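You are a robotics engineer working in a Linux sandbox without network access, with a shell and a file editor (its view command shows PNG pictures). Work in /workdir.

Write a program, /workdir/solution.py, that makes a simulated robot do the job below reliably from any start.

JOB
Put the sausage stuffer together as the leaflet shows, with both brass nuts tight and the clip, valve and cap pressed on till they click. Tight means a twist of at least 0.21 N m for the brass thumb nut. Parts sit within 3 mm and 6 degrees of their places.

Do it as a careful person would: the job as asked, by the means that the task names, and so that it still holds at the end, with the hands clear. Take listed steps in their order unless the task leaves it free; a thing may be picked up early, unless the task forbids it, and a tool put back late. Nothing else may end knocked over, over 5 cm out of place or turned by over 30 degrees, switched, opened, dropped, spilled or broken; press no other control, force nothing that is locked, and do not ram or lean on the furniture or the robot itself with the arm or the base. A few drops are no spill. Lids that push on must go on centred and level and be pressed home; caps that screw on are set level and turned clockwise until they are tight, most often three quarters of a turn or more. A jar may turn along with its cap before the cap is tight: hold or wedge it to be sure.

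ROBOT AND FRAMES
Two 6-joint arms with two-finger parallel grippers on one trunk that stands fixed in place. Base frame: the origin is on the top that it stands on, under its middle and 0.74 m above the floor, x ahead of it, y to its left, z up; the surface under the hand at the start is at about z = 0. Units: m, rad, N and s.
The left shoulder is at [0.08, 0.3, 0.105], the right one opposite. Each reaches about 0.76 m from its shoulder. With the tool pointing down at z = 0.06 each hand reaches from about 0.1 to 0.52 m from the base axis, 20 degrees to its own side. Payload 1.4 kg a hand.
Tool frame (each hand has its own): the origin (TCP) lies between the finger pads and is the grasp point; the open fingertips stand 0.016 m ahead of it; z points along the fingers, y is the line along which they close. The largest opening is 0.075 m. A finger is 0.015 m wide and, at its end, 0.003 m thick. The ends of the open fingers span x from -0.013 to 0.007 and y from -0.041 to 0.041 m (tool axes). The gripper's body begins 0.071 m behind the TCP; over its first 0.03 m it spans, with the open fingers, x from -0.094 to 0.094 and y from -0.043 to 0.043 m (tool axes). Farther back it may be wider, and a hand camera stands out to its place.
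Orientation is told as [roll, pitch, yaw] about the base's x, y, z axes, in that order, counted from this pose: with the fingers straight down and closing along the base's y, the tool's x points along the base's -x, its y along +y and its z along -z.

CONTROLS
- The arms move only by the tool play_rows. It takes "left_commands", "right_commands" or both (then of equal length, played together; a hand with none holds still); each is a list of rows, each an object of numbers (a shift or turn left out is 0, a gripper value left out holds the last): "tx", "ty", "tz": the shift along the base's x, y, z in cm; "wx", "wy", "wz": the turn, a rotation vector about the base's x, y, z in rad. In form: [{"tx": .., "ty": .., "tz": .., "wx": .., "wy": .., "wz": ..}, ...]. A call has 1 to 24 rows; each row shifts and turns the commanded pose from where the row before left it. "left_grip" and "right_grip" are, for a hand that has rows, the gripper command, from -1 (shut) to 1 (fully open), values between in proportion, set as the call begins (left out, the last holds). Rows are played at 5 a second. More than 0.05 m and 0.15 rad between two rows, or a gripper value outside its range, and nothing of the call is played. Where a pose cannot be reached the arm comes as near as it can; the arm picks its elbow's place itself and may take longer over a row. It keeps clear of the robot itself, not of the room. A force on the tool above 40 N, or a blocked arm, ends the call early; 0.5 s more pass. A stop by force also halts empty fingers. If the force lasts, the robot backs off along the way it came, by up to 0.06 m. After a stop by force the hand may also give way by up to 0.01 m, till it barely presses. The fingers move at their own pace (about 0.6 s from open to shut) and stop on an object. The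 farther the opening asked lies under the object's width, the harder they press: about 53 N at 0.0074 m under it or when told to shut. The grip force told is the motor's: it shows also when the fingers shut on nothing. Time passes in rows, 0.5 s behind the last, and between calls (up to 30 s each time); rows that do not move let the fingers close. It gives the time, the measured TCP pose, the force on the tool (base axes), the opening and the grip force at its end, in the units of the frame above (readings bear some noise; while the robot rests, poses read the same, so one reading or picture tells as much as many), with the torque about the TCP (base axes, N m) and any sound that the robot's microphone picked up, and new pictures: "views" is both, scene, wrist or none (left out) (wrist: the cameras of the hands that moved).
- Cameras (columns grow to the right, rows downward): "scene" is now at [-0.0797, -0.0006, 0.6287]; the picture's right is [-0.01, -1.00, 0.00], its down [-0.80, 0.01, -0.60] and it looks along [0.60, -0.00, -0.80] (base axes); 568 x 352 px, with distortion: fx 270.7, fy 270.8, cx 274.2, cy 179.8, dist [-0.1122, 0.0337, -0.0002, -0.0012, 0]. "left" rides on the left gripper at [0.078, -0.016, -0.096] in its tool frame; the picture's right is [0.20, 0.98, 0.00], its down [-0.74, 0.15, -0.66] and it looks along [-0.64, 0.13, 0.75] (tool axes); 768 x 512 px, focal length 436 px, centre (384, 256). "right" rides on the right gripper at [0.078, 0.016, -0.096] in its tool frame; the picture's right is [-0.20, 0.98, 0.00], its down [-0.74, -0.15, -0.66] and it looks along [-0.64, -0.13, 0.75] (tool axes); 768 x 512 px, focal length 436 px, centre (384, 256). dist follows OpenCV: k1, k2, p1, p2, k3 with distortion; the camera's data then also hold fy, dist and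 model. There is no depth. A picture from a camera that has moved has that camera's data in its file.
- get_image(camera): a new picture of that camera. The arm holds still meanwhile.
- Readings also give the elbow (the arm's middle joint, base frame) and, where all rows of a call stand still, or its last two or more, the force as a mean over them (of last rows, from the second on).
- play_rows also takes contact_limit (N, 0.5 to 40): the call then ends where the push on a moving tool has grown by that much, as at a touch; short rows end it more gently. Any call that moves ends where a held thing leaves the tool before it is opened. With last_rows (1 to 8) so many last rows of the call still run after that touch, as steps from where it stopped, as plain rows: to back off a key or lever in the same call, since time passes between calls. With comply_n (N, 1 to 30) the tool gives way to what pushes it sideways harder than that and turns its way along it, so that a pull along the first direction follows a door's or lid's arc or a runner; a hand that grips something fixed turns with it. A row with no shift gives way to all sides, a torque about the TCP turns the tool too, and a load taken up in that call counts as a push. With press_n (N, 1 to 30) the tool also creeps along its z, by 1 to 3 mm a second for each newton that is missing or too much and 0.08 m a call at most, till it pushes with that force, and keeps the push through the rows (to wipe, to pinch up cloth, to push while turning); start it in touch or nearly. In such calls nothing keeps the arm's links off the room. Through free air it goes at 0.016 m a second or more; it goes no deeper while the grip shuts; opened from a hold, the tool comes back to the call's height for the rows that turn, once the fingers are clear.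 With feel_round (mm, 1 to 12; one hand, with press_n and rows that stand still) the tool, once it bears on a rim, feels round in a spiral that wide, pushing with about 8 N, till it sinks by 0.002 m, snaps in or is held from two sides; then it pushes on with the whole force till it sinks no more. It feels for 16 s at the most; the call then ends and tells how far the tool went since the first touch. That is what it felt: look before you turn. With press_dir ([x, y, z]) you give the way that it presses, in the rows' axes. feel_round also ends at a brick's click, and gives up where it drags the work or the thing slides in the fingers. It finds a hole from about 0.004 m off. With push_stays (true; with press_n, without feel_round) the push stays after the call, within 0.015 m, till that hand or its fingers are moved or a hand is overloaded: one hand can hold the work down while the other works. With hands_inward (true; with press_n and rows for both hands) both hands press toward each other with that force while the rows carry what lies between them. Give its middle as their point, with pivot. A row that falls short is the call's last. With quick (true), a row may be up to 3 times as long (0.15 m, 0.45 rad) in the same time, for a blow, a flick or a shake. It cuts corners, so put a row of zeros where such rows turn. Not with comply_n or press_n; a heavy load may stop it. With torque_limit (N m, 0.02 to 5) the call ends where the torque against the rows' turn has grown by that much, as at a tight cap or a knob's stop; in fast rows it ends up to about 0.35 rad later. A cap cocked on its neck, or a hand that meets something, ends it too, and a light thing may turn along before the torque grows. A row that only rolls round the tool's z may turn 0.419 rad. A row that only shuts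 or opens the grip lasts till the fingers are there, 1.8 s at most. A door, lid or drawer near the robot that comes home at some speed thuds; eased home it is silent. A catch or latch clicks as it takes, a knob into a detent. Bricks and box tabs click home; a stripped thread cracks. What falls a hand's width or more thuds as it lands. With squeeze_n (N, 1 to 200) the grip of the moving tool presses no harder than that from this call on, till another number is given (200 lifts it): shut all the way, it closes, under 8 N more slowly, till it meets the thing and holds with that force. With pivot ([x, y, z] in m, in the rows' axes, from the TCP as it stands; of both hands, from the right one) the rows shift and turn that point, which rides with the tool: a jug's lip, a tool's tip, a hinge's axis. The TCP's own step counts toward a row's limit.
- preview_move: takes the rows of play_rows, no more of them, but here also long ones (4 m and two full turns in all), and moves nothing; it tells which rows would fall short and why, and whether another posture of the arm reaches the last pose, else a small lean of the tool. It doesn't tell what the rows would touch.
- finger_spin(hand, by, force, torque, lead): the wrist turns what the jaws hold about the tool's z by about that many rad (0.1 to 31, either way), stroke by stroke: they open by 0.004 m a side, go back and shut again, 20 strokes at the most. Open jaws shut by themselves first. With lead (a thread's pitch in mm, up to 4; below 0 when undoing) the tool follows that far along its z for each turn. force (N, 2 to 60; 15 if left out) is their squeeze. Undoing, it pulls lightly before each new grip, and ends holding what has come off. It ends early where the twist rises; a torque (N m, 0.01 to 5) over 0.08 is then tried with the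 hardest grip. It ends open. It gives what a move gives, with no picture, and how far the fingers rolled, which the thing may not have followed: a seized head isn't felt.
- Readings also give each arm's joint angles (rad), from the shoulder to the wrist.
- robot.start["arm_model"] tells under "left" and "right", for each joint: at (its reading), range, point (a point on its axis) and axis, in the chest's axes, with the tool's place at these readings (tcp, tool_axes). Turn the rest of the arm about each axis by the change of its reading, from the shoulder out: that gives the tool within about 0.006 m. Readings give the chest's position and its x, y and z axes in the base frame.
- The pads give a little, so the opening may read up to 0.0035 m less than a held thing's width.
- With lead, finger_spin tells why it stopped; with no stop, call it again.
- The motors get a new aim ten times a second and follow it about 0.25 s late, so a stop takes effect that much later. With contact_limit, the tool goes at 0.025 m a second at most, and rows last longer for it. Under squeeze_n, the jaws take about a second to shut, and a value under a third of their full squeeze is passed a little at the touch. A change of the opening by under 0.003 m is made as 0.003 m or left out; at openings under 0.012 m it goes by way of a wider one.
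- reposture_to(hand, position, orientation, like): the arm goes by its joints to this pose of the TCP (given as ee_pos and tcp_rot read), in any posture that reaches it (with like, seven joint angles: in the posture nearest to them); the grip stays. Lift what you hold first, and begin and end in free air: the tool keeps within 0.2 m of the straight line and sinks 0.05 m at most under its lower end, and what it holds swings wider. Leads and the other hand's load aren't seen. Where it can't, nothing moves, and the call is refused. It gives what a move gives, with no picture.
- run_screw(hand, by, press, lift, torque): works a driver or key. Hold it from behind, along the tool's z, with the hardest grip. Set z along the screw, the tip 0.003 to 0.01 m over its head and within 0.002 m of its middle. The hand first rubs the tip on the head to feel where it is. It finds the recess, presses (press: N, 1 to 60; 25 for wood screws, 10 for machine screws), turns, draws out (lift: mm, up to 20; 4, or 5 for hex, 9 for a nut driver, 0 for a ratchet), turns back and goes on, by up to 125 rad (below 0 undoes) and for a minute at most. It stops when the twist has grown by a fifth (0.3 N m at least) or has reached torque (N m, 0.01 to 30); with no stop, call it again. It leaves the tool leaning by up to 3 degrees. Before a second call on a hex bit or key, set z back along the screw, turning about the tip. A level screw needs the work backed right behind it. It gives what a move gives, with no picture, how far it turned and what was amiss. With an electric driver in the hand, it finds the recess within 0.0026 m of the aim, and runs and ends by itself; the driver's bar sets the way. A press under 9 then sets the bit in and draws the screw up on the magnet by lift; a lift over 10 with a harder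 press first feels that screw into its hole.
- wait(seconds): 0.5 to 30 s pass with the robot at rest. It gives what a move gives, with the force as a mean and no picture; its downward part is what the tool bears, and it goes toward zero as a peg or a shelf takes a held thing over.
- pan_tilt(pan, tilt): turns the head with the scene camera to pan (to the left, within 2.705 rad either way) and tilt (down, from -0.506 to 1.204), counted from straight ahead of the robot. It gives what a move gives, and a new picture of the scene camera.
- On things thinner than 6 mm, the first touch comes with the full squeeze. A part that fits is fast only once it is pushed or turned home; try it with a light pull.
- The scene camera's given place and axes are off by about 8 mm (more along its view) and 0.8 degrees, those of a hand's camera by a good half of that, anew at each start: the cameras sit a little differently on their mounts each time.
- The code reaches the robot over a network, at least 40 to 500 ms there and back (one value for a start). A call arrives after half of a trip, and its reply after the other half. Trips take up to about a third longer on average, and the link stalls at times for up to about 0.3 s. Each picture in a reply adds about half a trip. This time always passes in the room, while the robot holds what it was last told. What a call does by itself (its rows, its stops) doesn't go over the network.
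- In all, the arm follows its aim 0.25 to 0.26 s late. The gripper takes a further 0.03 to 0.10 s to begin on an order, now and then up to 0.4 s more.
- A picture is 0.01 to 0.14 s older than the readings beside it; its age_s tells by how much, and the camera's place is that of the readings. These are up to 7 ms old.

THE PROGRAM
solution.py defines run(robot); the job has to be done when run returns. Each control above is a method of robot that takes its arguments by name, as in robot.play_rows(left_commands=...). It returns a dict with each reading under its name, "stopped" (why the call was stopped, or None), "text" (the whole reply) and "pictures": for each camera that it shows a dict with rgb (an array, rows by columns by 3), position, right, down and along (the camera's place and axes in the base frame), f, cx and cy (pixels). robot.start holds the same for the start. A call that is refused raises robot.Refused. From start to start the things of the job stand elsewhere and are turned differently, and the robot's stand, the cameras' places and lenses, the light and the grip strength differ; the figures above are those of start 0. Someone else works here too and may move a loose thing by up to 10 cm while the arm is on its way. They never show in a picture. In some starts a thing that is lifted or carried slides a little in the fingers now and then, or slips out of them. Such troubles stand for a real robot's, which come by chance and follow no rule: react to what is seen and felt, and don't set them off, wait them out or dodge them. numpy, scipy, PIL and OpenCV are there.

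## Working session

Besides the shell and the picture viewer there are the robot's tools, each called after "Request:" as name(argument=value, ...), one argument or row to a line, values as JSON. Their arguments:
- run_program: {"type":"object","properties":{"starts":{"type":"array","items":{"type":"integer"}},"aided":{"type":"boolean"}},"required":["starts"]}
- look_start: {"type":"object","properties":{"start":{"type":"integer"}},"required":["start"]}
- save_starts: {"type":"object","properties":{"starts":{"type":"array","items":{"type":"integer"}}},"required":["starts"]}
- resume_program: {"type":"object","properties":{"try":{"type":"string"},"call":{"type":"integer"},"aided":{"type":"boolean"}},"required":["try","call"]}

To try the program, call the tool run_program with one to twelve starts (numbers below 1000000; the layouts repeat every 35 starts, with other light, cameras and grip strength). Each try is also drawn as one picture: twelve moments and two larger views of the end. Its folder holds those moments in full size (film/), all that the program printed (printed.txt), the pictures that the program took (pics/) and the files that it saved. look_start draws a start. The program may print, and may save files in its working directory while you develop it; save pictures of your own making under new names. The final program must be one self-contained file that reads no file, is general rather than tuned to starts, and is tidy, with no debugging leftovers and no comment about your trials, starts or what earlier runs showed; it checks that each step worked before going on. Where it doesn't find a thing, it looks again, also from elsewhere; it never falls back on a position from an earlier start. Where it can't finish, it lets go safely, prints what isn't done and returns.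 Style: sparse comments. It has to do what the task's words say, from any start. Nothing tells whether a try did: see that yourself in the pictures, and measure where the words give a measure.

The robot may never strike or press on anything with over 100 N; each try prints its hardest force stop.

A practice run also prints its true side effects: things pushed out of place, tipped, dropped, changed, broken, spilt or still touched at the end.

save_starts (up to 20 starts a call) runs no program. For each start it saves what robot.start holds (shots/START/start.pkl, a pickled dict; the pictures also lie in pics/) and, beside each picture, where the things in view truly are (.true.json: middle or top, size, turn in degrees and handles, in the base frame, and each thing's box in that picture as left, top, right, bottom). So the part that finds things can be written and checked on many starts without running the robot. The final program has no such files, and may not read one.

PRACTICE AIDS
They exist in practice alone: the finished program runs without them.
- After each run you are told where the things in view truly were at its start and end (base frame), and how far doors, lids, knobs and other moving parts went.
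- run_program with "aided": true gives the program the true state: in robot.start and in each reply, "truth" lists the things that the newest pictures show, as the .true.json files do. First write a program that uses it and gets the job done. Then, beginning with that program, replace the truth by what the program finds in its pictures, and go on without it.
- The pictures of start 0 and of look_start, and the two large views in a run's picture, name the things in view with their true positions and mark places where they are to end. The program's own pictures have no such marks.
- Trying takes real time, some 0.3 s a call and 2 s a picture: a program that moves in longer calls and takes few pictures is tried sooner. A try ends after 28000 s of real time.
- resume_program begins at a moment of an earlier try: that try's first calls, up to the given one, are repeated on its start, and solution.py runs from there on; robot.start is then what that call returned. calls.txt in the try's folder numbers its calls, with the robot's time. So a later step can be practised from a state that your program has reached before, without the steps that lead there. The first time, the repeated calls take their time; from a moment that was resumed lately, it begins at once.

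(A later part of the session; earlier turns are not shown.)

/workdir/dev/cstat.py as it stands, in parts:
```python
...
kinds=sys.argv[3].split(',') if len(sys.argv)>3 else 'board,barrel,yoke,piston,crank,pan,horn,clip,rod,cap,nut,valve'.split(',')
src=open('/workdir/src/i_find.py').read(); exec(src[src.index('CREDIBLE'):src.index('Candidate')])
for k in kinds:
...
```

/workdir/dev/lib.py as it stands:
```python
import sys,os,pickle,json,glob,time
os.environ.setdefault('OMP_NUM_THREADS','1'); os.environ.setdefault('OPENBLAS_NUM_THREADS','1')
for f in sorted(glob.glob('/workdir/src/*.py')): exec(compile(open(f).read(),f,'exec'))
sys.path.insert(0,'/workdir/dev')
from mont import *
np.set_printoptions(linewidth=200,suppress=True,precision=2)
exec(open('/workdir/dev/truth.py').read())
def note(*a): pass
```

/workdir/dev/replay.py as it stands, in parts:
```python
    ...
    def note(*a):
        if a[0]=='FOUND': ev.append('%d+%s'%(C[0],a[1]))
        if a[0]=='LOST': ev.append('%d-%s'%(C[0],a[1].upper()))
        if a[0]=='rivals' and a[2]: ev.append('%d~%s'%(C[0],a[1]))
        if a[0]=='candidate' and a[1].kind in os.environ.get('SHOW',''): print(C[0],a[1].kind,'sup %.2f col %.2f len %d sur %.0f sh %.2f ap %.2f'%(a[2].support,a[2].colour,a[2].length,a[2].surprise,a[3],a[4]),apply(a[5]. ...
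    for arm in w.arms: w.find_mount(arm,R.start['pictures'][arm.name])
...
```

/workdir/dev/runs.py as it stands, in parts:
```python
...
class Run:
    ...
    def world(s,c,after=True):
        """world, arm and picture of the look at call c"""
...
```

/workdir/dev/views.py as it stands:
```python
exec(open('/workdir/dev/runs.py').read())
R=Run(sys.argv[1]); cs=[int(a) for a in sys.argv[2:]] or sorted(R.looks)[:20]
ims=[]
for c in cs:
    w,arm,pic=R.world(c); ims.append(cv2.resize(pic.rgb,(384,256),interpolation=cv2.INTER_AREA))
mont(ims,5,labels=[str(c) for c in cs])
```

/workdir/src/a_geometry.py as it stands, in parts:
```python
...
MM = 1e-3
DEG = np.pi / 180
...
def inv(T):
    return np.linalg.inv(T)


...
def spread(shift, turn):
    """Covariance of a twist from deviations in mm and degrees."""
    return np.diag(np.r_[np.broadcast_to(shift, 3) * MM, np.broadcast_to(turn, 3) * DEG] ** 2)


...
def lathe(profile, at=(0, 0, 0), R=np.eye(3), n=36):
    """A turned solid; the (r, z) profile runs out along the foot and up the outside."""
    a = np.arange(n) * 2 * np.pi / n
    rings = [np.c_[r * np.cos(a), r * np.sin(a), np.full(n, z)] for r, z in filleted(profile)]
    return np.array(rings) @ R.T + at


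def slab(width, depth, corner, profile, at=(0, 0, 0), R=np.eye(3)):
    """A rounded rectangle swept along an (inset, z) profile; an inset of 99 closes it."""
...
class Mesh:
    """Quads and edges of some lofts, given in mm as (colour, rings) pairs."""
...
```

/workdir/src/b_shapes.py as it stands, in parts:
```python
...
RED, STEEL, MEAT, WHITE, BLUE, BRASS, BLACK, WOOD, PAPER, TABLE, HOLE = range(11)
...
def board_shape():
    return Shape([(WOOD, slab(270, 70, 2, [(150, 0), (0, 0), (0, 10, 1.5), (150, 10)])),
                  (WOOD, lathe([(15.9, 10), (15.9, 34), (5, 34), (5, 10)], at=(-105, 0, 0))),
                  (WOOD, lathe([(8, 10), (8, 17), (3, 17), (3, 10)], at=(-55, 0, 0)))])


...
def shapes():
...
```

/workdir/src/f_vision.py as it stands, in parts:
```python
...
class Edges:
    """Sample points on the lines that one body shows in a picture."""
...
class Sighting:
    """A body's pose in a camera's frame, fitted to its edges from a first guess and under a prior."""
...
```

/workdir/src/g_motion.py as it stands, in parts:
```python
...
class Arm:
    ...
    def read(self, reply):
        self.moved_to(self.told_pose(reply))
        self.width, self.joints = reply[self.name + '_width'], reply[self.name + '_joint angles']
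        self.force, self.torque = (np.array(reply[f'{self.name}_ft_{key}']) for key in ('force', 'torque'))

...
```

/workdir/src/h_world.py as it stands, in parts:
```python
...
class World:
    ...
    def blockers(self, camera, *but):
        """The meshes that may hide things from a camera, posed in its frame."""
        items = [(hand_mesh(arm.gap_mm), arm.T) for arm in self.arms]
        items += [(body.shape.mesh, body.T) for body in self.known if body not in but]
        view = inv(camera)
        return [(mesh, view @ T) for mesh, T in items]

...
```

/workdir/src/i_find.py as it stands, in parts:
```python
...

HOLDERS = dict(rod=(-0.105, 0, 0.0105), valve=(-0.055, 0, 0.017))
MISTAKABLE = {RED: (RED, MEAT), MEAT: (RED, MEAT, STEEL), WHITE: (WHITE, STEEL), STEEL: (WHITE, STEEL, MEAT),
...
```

```bash
cd /workdir && cat src/f_vision.py; ls dev
```

```text
# ---------------------------------------------------------------- pictures

# Each material's mean and deviation in (red - green, green - blue, brightness), as logarithms relative to the table
PALETTE = {RED: ((0.7, -0.11, -0.15), (0.12, 0.05, 0.3)), STEEL: ((-0.14, -0.14, 0.2), (0.05, 0.05, 0.4)),
           MEAT: ((0.24, -0.12, 0), (0.11, 0.04, 0.33)), WHITE: ((-0.18, -0.165, 0.58), (0.035, 0.04, 0.3)),
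           BLUE: ((-0.42, -0.55, -0.12), (0.18, 0.15, 0.3)), BRASS: ((0.11, 0.75, -0.3), (0.09, 0.22, 0.42)),
           BLACK: ((-0.11, -0.13, -0.75), (0.07, 0.08, 0.28)), WOOD: ((0.02, 0.13, 0.38), (0.04, 0.06, 0.22)),
           PAPER: ((-0.17, -0.15, 0.4), (0.04, 0.045, 0.3)), TABLE: ((0.01, 0.01, -0.1), (0.04, 0.045, 0.27))}
TABLE_TONE = np.log([113, 87, 64])
BINS, PAD = 8, 70


def tint(tones):
    red, green, blue = np.moveaxis(tones, -1, 0)
    return np.stack([red - green, green - blue, (red + green + blue) / 3], -1)


class Picture:
    def __init__(self, data, table_tone=None):
        self.rgb = np.ascontiguousarray(data['rgb'], np.uint8)
        u, _, vt = np.linalg.svd(np.array([data['right'], data['down'], data['along']]).T)
        self.told = pose(data['position'], u @ vt)
        self.size = np.array(self.rgb.shape[1::-1])
        self.f, self.c = data['f'], np.array([data['cx'], data['cy']]) - 0.5
        self.valid, self.coarseness = np.ones(self.rgb.shape[:2], np.uint8), 1
        if data.get('dist') is not None:
            K = np.array([[self.f, 0, self.c[0]], [0, data.get('fy', self.f), self.c[1]], [0, 0, 1]])
            self.f, self.size, self.coarseness = self.f * 2, np.array([1300, 800]), 2
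            self.c = (self.size - 1) / 2
            ideal = np.array([[self.f, 0, self.c[0]], [0, self.f, self.c[1]], [0, 0, 1]])
            maps = cv2.initUndistortRectifyMap(K, np.asarray(data['dist'], float), None, ideal,
                                               tuple(self.size), cv2.CV_32FC1)
            self.rgb = cv2.remap(self.rgb, *maps, cv2.INTER_CUBIC, borderMode=cv2.BORDER_REPLICATE)
            self.valid = cv2.remap(self.valid, *maps, cv2.INTER_NEAREST)
        self.valid[:4] = self.valid[-4:] = self.valid[:, :4] = self.valid[:, -4:] = 0
        self.smooth = cv2.GaussianBlur(self.rgb.astype(np.float32), (0, 0), 0.7)
        self.tones = np.log(self.smooth + 10)
        self.table_tone = self.find_table_tone() if table_tone is None else table_tone

    def find_table_tone(self):
        ground = np.stack(np.meshgrid(np.linspace(0.05, 0.58, 120), np.linspace(-0.45, 0.45, 200), 0), -1)
        pixels = self.project(apply(inv(self.told), ground.reshape(-1, 3)))
        tones, tone = self.at(self.tones, pixels[self.contains(pixels)]), TABLE_TONE
        for width in (0.15, 0.1, 0.07, 0.05, 0.05, 0.05):
            weight = np.exp(-((tint(tones - tone) / (width, width, 6 * width)) ** 2).sum(1) / 2) + 1e-9
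            tone = weight @ tones / weight.sum() if len(tones) else tone
        return tone

    def project(self, points):
        return points[..., :2] / np.maximum(points[..., 2:], 1e-3) * self.f + self.c

    def rays(self, pixels):
        pixels = np.asarray(pixels, float)
        return np.concatenate([(pixels - self.c) / self.f, np.ones_like(pixels[..., :1])], -1)

    def at(self, image, pixels):
        index = np.clip(np.round(pixels), 0, self.size - 1).astype(int)
        return image[index[..., 1], index[..., 0]]

    def contains(self, pixels):
        return self.at(self.valid, pixels) > 0

    def pixel_motion(self, T, points):
        """Pixels that points of a body move by, for each component of the body's twist."""
        p = apply(T, points)
        z = np.maximum(p[:, 2], 0.02)[:, None, None]
        g = self.f / z * (T[:2, :3] - p[:, :2, None] / z * T[2, :3])
        return np.concatenate([g, np.cross(points[:, None], g)], -1)

    def discs(self, centres, radii):
        mask, ahead = np.zeros(self.size[::-1] // 2, np.uint8), centres[:, 2] > radii
        for centre, radius in zip(centres[ahead], radii[ahead]):
            size = self.f * radius * norm(centre) / centre[2] ** 2
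            cv2.circle(mask, np.round(self.project(centre) / 2).astype(int).tolist(), int(size / 2) + 1, 1, -1)
        return mask > 0

    def silhouette(self, mesh, T, colours=None):
        mask = np.zeros(self.size[::-1] // 2, np.uint8)
        corners = apply(T, mesh.quads if colours is None else mesh.quads[np.isin(mesh.colours, colours)])
        corners = corners[(corners[..., 2] > 0.01).all(1)]
        for quad in np.round(self.project(corners) / 2 - 0.25).astype(np.int32):
            cv2.fillConvexPoly(mask, quad, 1)
        return cv2.dilate(mask, np.ones((3, 3))) > 0

    def half_size_index(self, points):
        x, y = np.moveaxis(np.clip(self.project(points) // 2, 0, self.size // 2 - 1).astype(int), -1, 0)
        return y, x

    def material_at(self, material, points):
        return self.materials[(material, *self.half_size_index(points))]

    def blank(self, mask):
        """Stops the colours under a half-size mask from speaking for anything."""
        self.cues[BINS:, PAD:-PAD, PAD:-PAD][:, mask] = 0.1

    def materials(self):
        """For each material, how well each pixel's colour speaks for it; at half size."""
        colour = tint(cv2.resize(self.tones, tuple(self.size // 2), interpolation=cv2.INTER_AREA) - self.table_tone)
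        odds = np.array([(1 + (((colour - mean) / width) ** 2).sum(-1) / 6) ** -4.5 / np.prod(width)
                         for mean, width in (PALETTE[k] for k in range(HOLE))], np.float32)
        odds[TABLE] *= 4
        pale = odds[[STEEL, WHITE, PAPER]].max(0)
        rivals = odds.sum(0) - odds[[STEEL, WHITE, PAPER]].sum(0) + pale + 1
        odds[STEEL] = pale
        odds[[WHITE, PAPER]] *= 2
        return np.minimum(odds / rivals, 1)

    def cues(self):
        """Half-size, padded maps of steps in tone by their direction, then those of the materials."""
        gx, gy = (cv2.Sobel(self.tones, -1, *order) / 8 for order in ((1, 0), (0, 1)))
        xx, xy, yy = ((a * b).sum(2) for a, b in ((gx, gx), (gx, gy), (gy, gy)))
        maps = []
        for angle in np.arange(BINS) * 2 * np.pi / BINS:
            g = np.maximum(1.5 * ((xx - yy) * np.float32(np.cos(angle)) + 2 * xy * np.float32(np.sin(angle)))
                           - 0.5 * (xx + yy), 0)
            g = cv2.dilate(g / (g + 0.002), np.ones((3, 3)))
            maps.append(cv2.GaussianBlur(cv2.resize(g, tuple(self.size // 2), interpolation=cv2.INTER_AREA), (0, 0), 0.8))
        return np.pad(np.r_[maps, self.materials], ((0, 0), (PAD, PAD), (PAD, PAD)), constant_values=0.3)


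def hidden(points, blockers, slack=1.5 * MM):
    """Which points in a camera's frame lie behind one of the (mesh, pose) blockers."""
    behind = np.zeros(len(points), bool)
    for mesh, T in blockers:
        behind |= mesh.first_hit(T, points / points[:, 2:]) < points[:, 2] - slack
    return behind


class Edges:
    """Sample points on the lines that one body shows in a picture."""

    def __init__(self, picture, mesh, T, blockers, anywhere=False):
        spacing = np.clip(picture.f * mesh.radius / max(norm(apply(T, mesh.centre)), 0.05) / 20, 2, 7)
        index = mesh.outline(inv(T)[:3, 3])
        ends = apply(T, mesh.ends[index])
        length = np.minimum(norm(np.diff(picture.project(ends), axis=1)[:, 0]), 1200)
        count = np.where((ends[..., 2] > 0.02).all(1), np.maximum(np.round(length / spacing), 1), 0).astype(int)
        k = np.repeat(np.arange(len(index)), count)
        t = (np.arange(len(k)) - np.repeat(np.cumsum(count) - count, count) + 0.5) / count[k]
        p = ends[k, 0] + (ends[k, 1] - ends[k, 0]) * t[:, None]
        keep = picture.contains(picture.project(p)) | anywhere
        k, p = k[keep], p[keep]
        normal = unit(np.cross(ends[k, 0], ends[k, 1])[:, :2])
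        aside = np.c_[normal, np.zeros(len(p))] * p[:, 2:] / picture.f
        behind_itself = hidden(np.r_[p + 0.4 * aside, p - 0.4 * aside], [(mesh, T)]).reshape(2, -1).all(0)
        keep = ~behind_itself & ~hidden(np.r_[p + 2.5 * aside, p - 2.5 * aside], blockers).reshape(2, -1).any(0)
        self.points, self.normal, self.pixels = apply(inv(T), p[keep]), normal[keep], picture.project(p[keep])
        self.length = (length[k] / count[k])[keep]
        self.length /= self.crowding(spacing)

    def crowding(self, spacing):
        """How many lines run through each sample, so that coinciding ones count once."""
        i, j = cKDTree(self.pixels).query_pairs(2.5 * spacing, output_type='ndarray').T
        i, j = np.r_[i, j], np.r_[j, i]
        d = self.pixels[i] - self.pixels[j]
        nearness = np.exp(-((d / spacing) ** 2).sum(1) / 2 - ((d * self.normal[i]).sum(1) / 1.2) ** 2 / 2)
        total = self.length + np.bincount(i, nearness * self.length[j], len(self.length))
        return np.maximum(total / (2.5 * spacing), 1)

    def search(self, picture, reach):
        """Finds the strongest steps in tone along each sample's normal."""
        along = self.normal[:, ::-1] * [1, -1]
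        s = np.arange(-reach - 1.5, reach + 1.6, 0.5)
        across = self.pixels[:, None] + s[:, None] * self.normal[:, None]
        tones = sum(cv2.remap(picture.smooth, (across + o * along[:, None]).astype(np.float32), None, cv2.INTER_LINEAR,
                              borderMode=cv2.BORDER_REPLICATE) for o in (-1.5, 0, 1.5)) / 3
        slope = tones[:, 2:] - tones[:, :-2]
        grey = slope.mean(2, keepdims=True)
        g = np.sqrt(grey[..., 0] ** 2 + 2.0 * ((slope - grey) ** 2).sum(2))
        left, mid, right = g[:, :-2], g[:, 1:-1], g[:, 2:]
        peak = np.where((mid > left) & (mid >= right), mid, 0) / (tones[:, 2:-2].mean(2) + 25)
        best = np.argsort(-peak, 1)[:, :4]
        left, mid, right, self.strength = (np.take_along_axis(v, best, 1) for v in (left, mid, right, peak))
        offset = s[2:-2][best] + 0.25 * (left - right) / np.minimum(left - 2 * mid + right, -1e-9) * (self.strength > 0)
        self.found = offset + (self.pixels * self.normal).sum(1)[:, None]

    def residuals(self, picture, T, scale):
        """Distance of each sample to its likeliest step, and how far to trust it."""
        r = self.found - (picture.project(apply(T, self.points)) * self.normal).sum(1)[:, None]
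        trust = self.strength ** 2 / (self.strength ** 2 + 0.03 ** 2) / (1 + (r / scale) ** 2) ** 2
        best = np.argmax(trust * np.sqrt(self.strength), 1)[:, None]
        return np.take_along_axis(r, best, 1)[:, 0], np.take_along_axis(trust, best, 1)[:, 0]


def showing_patches(picture, shape, T, blockers):
    """Surface points in view, with their material and the pixels that each covers."""
    points, normals, colours = shape.patches
    p = apply(T, points)
    facing = -(normals @ T[:3, :3].T * unit(p)).sum(1)
    k = np.flatnonzero((facing > 0.15) & (colours != HOLE) & (p[:, 2] > 0.02) & picture.contains(picture.project(p)))
    k = k[~hidden(p[k], [(shape.mesh, T), *blockers])]
    return points[k], colours[k], facing[k] * (picture.f * shape.mesh.radius / 12 / p[k, 2]) ** 2


def even_draw(weights, count):
    return np.searchsorted(np.cumsum(weights), (np.arange(count) + 0.5) / count * weights.sum())


class Template:
    """A body's edges and colours as a list of lookups in a picture's cue maps."""

    def __init__(self, picture, shape, T, blockers, count=120):
        edges = Edges(picture, shape.mesh, T, blockers)
        patches, colours, areas = showing_patches(picture, shape, T, blockers)
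        self.usable = edges.length.sum() > 25 and len(patches) > 3
        if self.usable:
            e, c = even_draw(edges.length, count), even_draw(areas * np.where(colours == STEEL, 0.3, 1), count // 2)
            bins = np.round(np.arctan2(edges.normal[e, 1], edges.normal[e, 0]) / np.pi * BINS).astype(int) % BINS
            self.points, self.maps = np.r_[edges.points[e], patches[c]], np.r_[bins, BINS + colours[c]]

    def scores(self, picture, T, reach):
        """The match at each shift by two pixels, up to reach such steps either way."""
        spots = np.round(picture.project(apply(T, self.points)) / 2 - 0.25).astype(int) + PAD - reach
        spots = np.clip(spots, 0, picture.size // 2 + 2 * PAD - 2 * reach - 1)
        return sum(picture.cues[m, y:y + 2 * reach + 1, x:x + 2 * reach + 1]
                   for m, (x, y) in zip(self.maps, spots)) / len(spots)


class Sighting:
    """A body's pose in a camera's frame, fitted to its edges from a first guess and under a prior."""

    def __init__(self, picture, shape, prior, covariance, blockers, start, reach):
        self.T, self.merit = start, -1.0
        self.support = self.colour = self.length = self.surprise = self.latitude = 0.0
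        firmness = inv(covariance + spread(0.02, 0.02))
        for reach in [r for r in (10, 6) if r <= reach] + [3.5, 2.5]:
            edges = Edges(picture, shape.mesh, self.T, blockers)
            if edges.length.sum() < 25:
                return
            edges.search(picture, reach)
            for _ in range(4):
                r, trust = edges.residuals(picture, self.T, 0.4 * reach)
                J = np.einsum('ni,nij->nj', edges.normal, picture.pixel_motion(self.T, edges.points))
                J[:, 5] *= not shape.round
                weighted = J.T * trust * edges.length / 4
                information, pull = weighted @ J, weighted @ r
                error = twist_between(prior, self.T)
                self.T = self.T @ nudge(np.linalg.solve(information + firmness, pull - firmness @ error))
        self.edges, self.length = edges, edges.length.sum()
        self.support = trust @ edges.length / self.length
        self.surprise = error @ firmness @ error
        damping = inv(np.eye(6) + information @ self.model_error(picture, shape, edges))
        self.information, self.pull = damping @ information, damping @ (pull + information @ error)
        patches, colours, areas = showing_patches(picture, shape, self.T, blockers)
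        if len(patches):
            areas = areas * np.where(colours == STEEL, 0.3, 1)
            self.colour = picture.material_at(colours, apply(self.T, patches)) @ areas / areas.sum()
        self.merit = self.support + 0.3 * self.colour - 0.004 * self.surprise

    @property
    def evidence(self):
        return self.length * (self.support + 0.2 * self.colour - 0.3) - 0.5 * self.surprise

    def model_error(self, picture, shape, edges):
        """What no number of edge samples averages out; blur mostly falsifies the distance."""
        middle = edges.points.mean(0)
        sight = middle - inv(self.T)[:3, 3]
        pixel, size = norm(sight) / picture.f, max(norm(edges.points - middle).mean(), 3 * MM)
        bias = shape.glare + 0.2 * pixel
        error = np.diag(np.r_[[0.4 * shape.glare + 0.2 * pixel] * 3, [bias / size] * 3] ** 2)
        error[:3, :3] += np.outer(sight, sight) * (bias / size) ** 2
        lever = adjoint(pose(middle))
        return lever @ error @ lever.T


def sight(picture, shape, prior, covariance, blockers):
    """Searches a picture for a body within the uncertainty of its pose; None if it is out of view."""
    template = Template(picture, shape, prior, blockers)
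    if not template.usable:
        return None
    motion = picture.pixel_motion(prior, template.points)
    if shape.round:
        motion[..., 5] = 0

    def blur(C):
        return np.sqrt(np.einsum('nij,jk,nik->n', motion, C, motion).mean())

    starts, width = [prior], blur(covariance)
    if width > 2.5:
        shift = motion.mean(0)
        shift_covariance = shift @ covariance @ shift.T + np.eye(2)
        gain = covariance @ shift.T @ inv(shift_covariance)
        rest = covariance - gain @ shift @ covariance
        reach = int(min(1.7 * np.sqrt(np.linalg.eigvalsh(shift_covariance)[1]) + 2, PAD - 5))
        shifts = 2.0 * np.stack(np.meshgrid(*[np.arange(-reach, reach + 1)] * 2), -1)
        penalty = 0.004 * np.einsum('yxi,ij,yxj->yx', shifts, inv(shift_covariance), shifts)
        rng, found, seeds, scale = np.random.default_rng(0), [], np.zeros((1, 6)), 1
        while not found or scale * blur(rest) > 1.5:
            draws = rng.multivariate_normal(np.zeros(6), rest, int(min(2 * blur(rest) ** 2 + 1, 80)), 'ignore')
            draws[0] = 0
            for draw in scale * draws + np.resize(seeds, draws.shape):
                draw[5] *= not shape.round
                scores = template.scores(picture, prior @ nudge(draw), reach) - penalty
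                found.append((scores.max(), draw, gain @ shifts.reshape(-1, 2)[scores.argmax()]))
            found.sort(key=lambda item: -item[0])
            seeds, scale = np.array([draw for _, draw, _ in found[:5]]), scale / 2
        starts = [prior @ nudge(draw + twist) for _, draw, twist in found[:3]]
    reach = 10 if width > 12 else 6 if width > 1.2 else 0
    best = max((Sighting(picture, shape, prior, covariance, blockers, start, reach) for start in starts),
               key=lambda seen: seen.merit)
    best.latitude = np.clip((width - 4) / 10, 0, 1)
    return best
ba.py
base0.py
c.py
cands.py
colours.py
cshow.py
cstat.py
det.py
detshow.py
dim.py
eng.py
feas.py
fit_fingers.py
fit_frame.py
fit_kin.py
fit_parts.py
fitfk.py
head.py
hooks.py
j.py
l.sh
lib.py
mont.py
o.py
offline.py
old
params.json
params_log.json
replay.py
runs.py
shapes_p.py
sub.py
tab.py
truth.py
views.py
x_stiff.py
```

```bash
cd /workdir && cat dev/o.py; python3 dev/o.py 28.20 8:board 15:board 19:board 8p:board 15p:board 19p:board
```

```text
exec(open('/workdir/dev/runs.py').read())
R=Run(sys.argv[1]); ims=[]; lab=[]
for a in sys.argv[2:]:
    c,*k=a.split(':'); k=k[0].split(',') if k else None; plain=c.endswith('p'); full=c.endswith('f'); c=int(c.rstrip('pf'))
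    ims.append(R.overlay(c,k,(640,430),full=full,plain=plain)); lab.append(a)
mont(ims,min(3,len(ims)) if len(ims)!=4 else 2,labels=lab)Traceback (most recent call last):
  File "/workdir/dev/o.py", line 5, in <module>
    ims.append(R.overlay(c,k,(640,430),full=full,plain=plain)); lab.append(a)
               ~~~~~~~~~^^^^^^^^^^^^^^^^^^^^^^^^^^^^^^^^^^^^^
  File "<string>", line 40, in overlay
  File "<string>", line 32, in world
KeyError: 8
```

View /tmp/m.png

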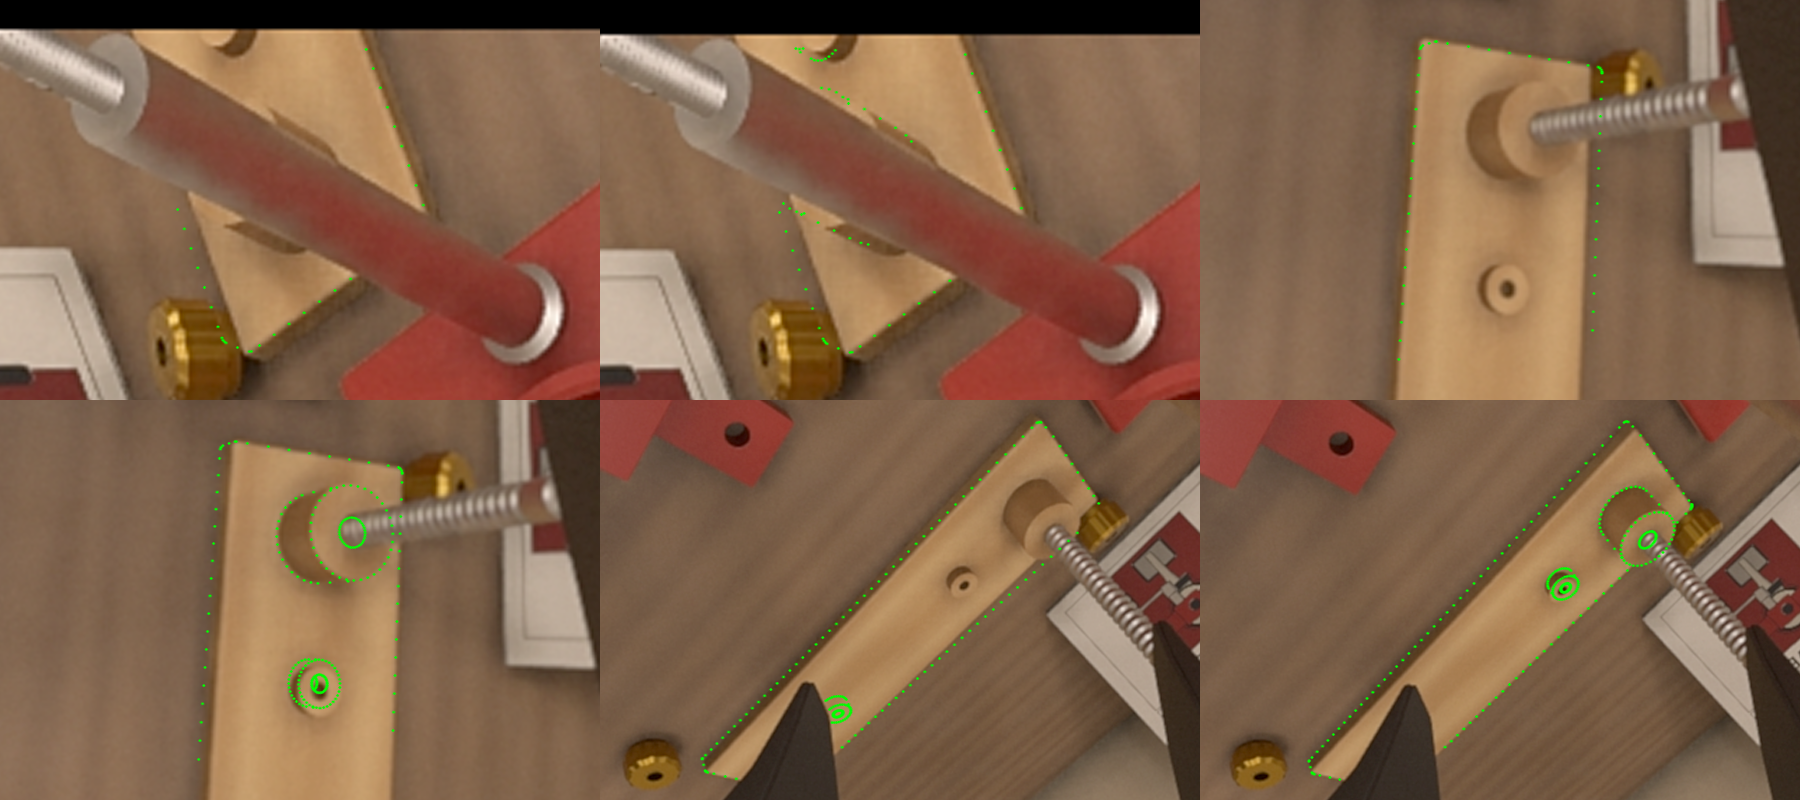

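```bash
cd /workdir && cat dev/dim.py | head -40; cat > /tmp/bfit.py <<'E'
exec(open('/workdir/dev/runs.py').read())
views=[]
for n in ('28.2','28.3','28.19','28.21','28.33','28.1'):
    R=Run(n); k=0
    for c in sorted(R.looks)[::-1]:
        w,arm,pic=R.world(c); b=w['board']
        if not b.known or b.rivals: continue
        T=inv(arm.camera.T)@b.T
        e=Edges(pic,b.shape.mesh,T,w.blockers(arm.camera.T,b))
        if e.length.sum()>1100:
            views.append((n,c,pic,T,w.blockers(arm.camera.T,b))); k+=1
            if k==3: break
print(len(views))
def shape(L=270,W=70,H=10,f=1.5,x1=-105,x2=-55,r1=15.9,h1=34,r2=8,h2=17):
    m=type('S',(),{})(); 
    m.mesh=Mesh([(WOOD, slab(L, W, 2, [(150, 0), (0, 0), (0, H, f) if f else (0,H), (150, H)])),
                  (WOOD, lathe([(r1, H), (r1, h1), (5, h1), (5, H)], at=(x1, 0, 0))),
                  (WOOD, lathe([(r2, H), (r2, h2), (3, h2), (3, H)], at=(x2, 0, 0)))])
    m.round=False; m.glare=0.1*MM; m.patches=shapes()['board'].patches
    return m
def score(**k):
    s=shape(**k); return np.array([Sighting(pic,s,T,spread(5,1.5),bl,T,10).support for n,c,pic,T,bl in views])
base=dict(L=270,W=70,H=10,f=1.5,x1=-105,x2=-55,r1=15.9,h1=34,r2=8,h2=17)
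for key,vals in (('W',(60,62,64,66,68,70)),('f',(0,1.5)),('H',(8,9,10,11,12)),('L',(260,264,266,268,270)),('W',(62,64,65,66,67,68,70)),('x1',(-108,-105,-102,-100)),('x2',(-58,-55,-52,-50)),('h1',(32,34,36)),('h2',(16,17,18,19)),('r1',(15,15.9,16.5)),('r2',(7,8,9))):
    sc=[score(**{**base,key:v}).mean() for v in vals]; base[key]=vals[int(np.argmax(sc))]; print(key,vals,np.round(sc,3),flush=True)
print(base,score(**base))
E
python3 /tmp/bfit.py
```

```text
exec(open('/workdir/dev/runs.py').read())
def views_of(runs,kind,test=lambda w,b,c:True,least=150,most=60,nth=0):
    out=[]
    for n in runs:
        R=Run(n)
        for c in R.looks:
            st=R.looks[c][4]; i=KINDS.index(kind)+nth
            if not st['bodies'][i][2]: continue
            w,arm,pic=R.world(c); b=w.bodies[i]
            if not test(w,b,c): continue
            T=inv(arm.camera.T)@b.T; bl=w.blockers(arm.camera.T,b)
            e=Edges(pic,b.shape.mesh,T,bl)
            if e.length.sum()>least:
                pic.__dict__.pop('cues',None); pic.__dict__.pop('materials',None); del pic.tones
                out.append(dict(pic=pic,T=T,T0=T,bl=bl,tag='%s:%d'%(n,c),n=e.length.sum(),w=w,cam=arm.camera.T))
    out.sort(key=lambda v:-v['n']); return out[:most]
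def ba(fn,P,free,views,sched=((6,3),(4,2),(3,1.2),(3,.8),(3,.7)),psig=1.5,sig=(3,3),say=True):
    P=dict(P); Pi=dict(P); n=len(free); L=inv(spread(*sig))
    for reach,sc in sched:
        m=Mesh(fn(P)); D=[(Mesh(fn({**P,k:P[k]+.02})).ends-m.ends)/.02 for k in free]
        for v in views:
            e=v['e']=Edges(v['pic'],m,v['T'],v['bl']); v['m']=m
            if len(e.points)<5: v['e']=None; continue
            e.search(v['pic'],reach); a,b=m.ends[e.index,0],m.ends[e.index,1]
            t=(((e.points-a)*(b-a)).sum(1)/((b-a)**2).sum(1))[:,None]
            v['D']=np.array([d[e.index,0]*(1-t)+d[e.index,1]*t for d in D]).reshape(n,len(t),3)
        for it in range(4):
            H=np.eye(n)/psig**2; g=np.array([Pi[k]-P[k] for k in free])/psig**2; S=[]
            for v in views:
                e=v['e']
                if e is None: continue
                r,w=e.residuals(v['pic'],v['T'],sc); v['q']=w@e.length/e.length.sum(); w=w*e.length/4
                J=np.einsum('ni,nij->nj',e.normal,v['pic'].pixel_motion(v['T'],e.points))
                Jp=np.einsum('knj,nj->nk',v['D'],J[:,:3])
                A=inv(J.T@(J*w[:,None])+L); b=J.T@(w*r)+L@twist_between(v['T'],v['T0']); C=J.T@(Jp*w[:,None])
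                H+=Jp.T@(Jp*w[:,None])-C.T@A@C; g+=Jp.T@(w*r)-C.T@A@b; S.append((v,A,b,C))
            dp=np.linalg.solve(H,g) if n else np.zeros(0)
            for k,d in zip(free,dp): P[k]+=d
            for v,A,b,C in S:
                v['T']=v['T']@nudge(A@(b-C@dp)); v['e'].points=v['e'].points+np.einsum('knj,k->nj',v['D'],dp)
5
W (60, 62, 64, 66, 68, 70) [0.51 0.58 0.64 0.67 0.68 0.6 ]
f (0, 1.5) [0.52 0.68]
H (8, 9, 10, 11, 12) [0.64 0.66 0.68 0.65 0.63]
L (260, 264, 266, 268, 270) [0.58 0.6  0.59 0.66 0.68]
W (62, 64, 65, 66, 67, 68, 70) [0.58 0.64 0.63 0.67 0.69 0.68 0.6 ]
x1 (-108, -105, -102, -100) [0.67 0.69 0.63 0.6 ]
x2 (-58, -55, -52, -50) [0.69 0.69 0.74 0.69]
h1 (32, 34, 36) [0.71 0.74 0.72]
h2 (16, 17, 18, 19) [0.73 0.74 0.71 0.7 ]
r1 (15, 15.9, 16.5) [0.69 0.74 0.72]
r2 (7, 8, 9) [0.71 0.74 0.7 ]
{'L': 270, 'W': 67, 'H': 10, 'f': 1.5, 'x1': -105, 'x2': -52, 'r1': 15.9, 'h1': 34, 'r2': 8, 'h2': 17} [0.69 0.72 0.77 0.77 0.76]
```

```bash
cd /workdir && python3 - <<'E'
import sys; sys.path.insert(0,'dev'); from sub import *
sub('src/b_shapes.py','slab(270, 70, 2,','slab(269.6, 67.3, 2,','at=(-55, 0, 0)','at=(-52.5, 0, 0)')
sub('src/i_find.py','valve=(-0.055, 0, 0.017)','valve=(-0.0525, 0, 0.017)')
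E
(python3 dev/replay.py 28.20 28.2 > /tmp/r1.txt &  python3 dev/replay.py 28.26 28.3 > /tmp/r2.txt; wait); cat /tmp/r1.txt /tmp/r2.txt
```

```text
28.20 155s 0+frame 0+leaflet 0+yoke 5+board 15~clip 15+clip 16~clip 19+nut 19+nut 22+crank 22+cap 28+barrel 28+piston 91+pan 129+valve 164+horn => board:4mm/179deg/r0 rod:NONE nut:4mm/31deg/r0 valve:2mm/6deg/r0
28.2 144s 0+frame 0+leaflet 0+yoke 5+board 5+barrel 8~barrel 8+pan 8+horn 14+nut 18+nut 18+valve 21+crank 27~barrel 27+piston 96+rod 132+cap 155+clip => barrel:3mm/21deg/r0 valve:5mm/0deg/r0
28.26 170s 0+frame 0+leaflet 0+board 0+yoke 6+barrel 9+horn 9+valve 16-BOARD 16+nut 20+board 20+rod 33+piston 55+cap 55+nut 68+crank 95+clip 98-BARREL 108+pan 116+barrel => cap:12mm/86deg/r0
28.3 105s 0+frame 0+leaflet 5+board 5+barrel 5+yoke 8~barrel 15+nut 19+cap 19+nut 24+pan 32+piston 32+horn 56+clip 70+crank 101+valve => board:7mm/180deg/r0 barrel:16mm/124deg/r0 rod:NONE
```

```bash
cd /workdir && python3 - <<'E'
s=open('dev/replay.py').read()
s=s.replace("""        if a[0]=='candidate'""","""        if a[0]=='rivals' and a[1] in os.environ.get('RIV',''): print(C[0],*a)
        if a[0] in ('      saw','      MISSED') and a[1] in os.environ.get('RIV',''): print(C[0],a[0],a[1],'sup %.2f col %.2f len %d sur %.0f'%(a[2].support,a[2].colour,a[2].length,a[2].surprise),'yaw %.0f'%(np.arctan2(w[a[1]].T[1,0],w[a[1]].T[0,0])/DEG))
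        if a[0]=='candidate'""")
s=s.replace("        C[0]=c\n","        C[0]=c\n        if c>int(os.environ.get('UPTO',9999)): break\n")
open('dev/replay.py','w').write(s)
E
(RIV=board,barrel SHOW=board,barrel UPTO=60 python3 dev/replay.py 28.3 > /tmp/r1.txt &  RIV=board SHOW=board UPTO=30 python3 dev/replay.py 28.20 > /tmp/r2.txt; wait); cat /tmp/r1.txt /tmp/r2.txt; python3 dev/views.py 28.3 5 8 11 15 19 24
```

```text
0 board sup 0.43 col 0.76 len 562 sur 0 sh 0.99 ap 0.94 [ 430.64 -224.19   18.55]
0 board sup 0.30 col 0.42 len 687 sur 2 sh 0.91 ap 0.40 [246.67 679.37  22.68]
0 board sup 0.23 col 0.36 len 664 sur 0 sh 1.00 ap 0.37 [350.32 697.3   17.06]
0 board sup 0.19 col 0.34 len 368 sur 0 sh 0.40 ap 0.33 [185.29 739.02  17.33]
0 barrel sup 0.35 col 0.49 len 520 sur 1 sh 0.93 ap 0.98 [421.88 244.09  45.99]
0 barrel sup 0.29 col 0.40 len 295 sur 1 sh 0.70 ap 0.98 [ 564.09 -174.6    47.36]
5 board sup 0.43 col 0.78 len 562 sur 0 sh 0.99 ap 0.94 [ 430.77 -224.2    18.5 ]
5 board sup 0.37 col 0.37 len 740 sur 6 sh 1.00 ap 0.68 [246.14 603.33  25.29]
5 rivals board  [-103] 1
5 barrel sup 0.30 col 0.38 len 228 sur 0 sh 0.68 ap 0.98 [ 571.17 -169.82   47.16]
5 barrel sup 0.41 col 0.60 len 552 sur 3 sh 1.00 ap 0.97 [422.65 243.31  43.84]
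5 rivals barrel  [-32, -33, -41] 10
8       saw barrel sup 0.69 col 0.79 len 364 sur 7 yaw -123
8 rivals barrel switched [0, -1, -4] 7
8       saw barrel sup 0.73 col 0.78 len 368 sur 1 yaw 115
8 rivals board  [0] 1
9       saw barrel sup 0.72 col 0.80 len 367 sur 0 yaw 114
9 rivals barrel  [-1, -8, -10] 5
9 rivals board  [0] 1
15       MISSED barrel sup 0.40 col 0.00 len 228 sur 0 yaw 115
15 rivals barrel  [-5, -8, -19] 3
15       saw board sup 0.84 col 0.67 len 239 sur 8 yaw 89
15 rivals board  [-109] 0
16       saw board sup 0.83 col 0.69 len 240 sur 2 yaw 89
16       MISSED barrel sup 0.40 col 0.00 len 227 sur 0 yaw 115
16 rivals barrel  [-3, -9, -20] 3
19       saw board sup 0.64 col 0.81 len 1127 sur 3 yaw 89
19 rivals barrel  [-3, -9, -20] 2
24       saw barrel sup 0.64 col 0.61 len 769 sur 3 yaw 115
24 rivals barrel  [-33, -35] 0
32       saw barrel sup 0.67 col 0.65 len 810 sur 4 yaw 113
37       saw barrel sup 0.62 col 0.24 len 191 sur 3 yaw 113
37       saw board sup 0.90 col 0.81 len 518 sur 3 yaw 89
42       saw barrel sup 0.48 col 0.57 len 792 sur 2 yaw 113
45       MISSED barrel sup 0.21 col 0.30 len 244 sur 3 yaw 113
50       MISSED board sup 0.41 col 0.84 len 1103 sur 20 yaw 88
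53       MISSED board sup 0.60 col 0.74 len 674 sur 30 yaw 88
56       saw barrel sup 0.64 col 0.24 len 318 sur 8 yaw 113
28.3 75s 0+frame 0+leaflet 5+board 5+barrel 5+yoke 8~barrel 15+nut 19+cap 19+nut 24+pan 32+piston 32+horn 56+clip => board:8mm/180deg/r0 barrel:16mm/124deg/r0 piston:5mm/1deg/r5 crank:NONE clip:2mm/1deg/r0 rod:NONE valve:NONE
0 board sup 0.41 col 0.76 len 579 sur 1 sh 1.00 ap 0.92 [ 446.76 -212.14   15.15]
0 board sup 0.30 col 0.48 len 653 sur 0 sh 0.85 ap 0.49 [259.14 678.34  18.35]
0 board sup 0.30 col 0.38 len 685 sur 1 sh 1.00 ap 0.45 [359.93 688.52  18.66]
0 board sup 0.24 col 0.34 len 345 sur 0 sh 0.38 ap 0.40 [206.5  728.47  15.69]
5 board sup 0.43 col 0.79 len 579 sur 0 sh 1.00 ap 0.92 [ 445.41 -212.13   16.43]
5 board sup 0.35 col 0.34 len 653 sur 1 sh 0.99 ap 0.46 [288.   560.05  14.28]
5 rivals board  [-177] 1
8       saw board sup 0.62 col 0.78 len 141 sur 6 yaw 87
8 rivals board  [-50] 0
9       saw board sup 0.67 col 0.76 len 141 sur 0 yaw 87
15       saw board sup 0.52 col 0.84 len 283 sur 6 yaw 87
16       saw board sup 0.54 col 0.83 len 284 sur 3 yaw 87
19       saw board sup 0.56 col 0.80 len 746 sur 25 yaw 87
22       MISSED board sup 0.41 col 0.76 len 697 sur 7 yaw 87
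28.20 59s 0+frame 0+leaflet 0+yoke 5+board 15~clip 15+clip 16~clip 19+nut 19+nut 22+crank 22+cap 28+barrel 28+piston => board:5mm/180deg/r0 barrel:3mm/1deg/r0 piston:3mm/0deg/r13 crank:6mm/0deg/r0 pan:NONE horn:NONE clip:4mm/0deg/r1 rod:NONE cap:3mm/0deg/r0 nut:5mm/0deg/r0 nut:3mm/29deg/r0 valve:NONETraceback (most recent call last):
  File "/workdir/dev/views.py", line 5, in <module>
    w,arm,pic=R.world(c); ims.append(cv2.resize(pic.rgb,(384,256),interpolation=cv2.INTER_AREA))
              ~~~~~~~^^^
  File "<string>", line 32, in world
KeyError: 5
```

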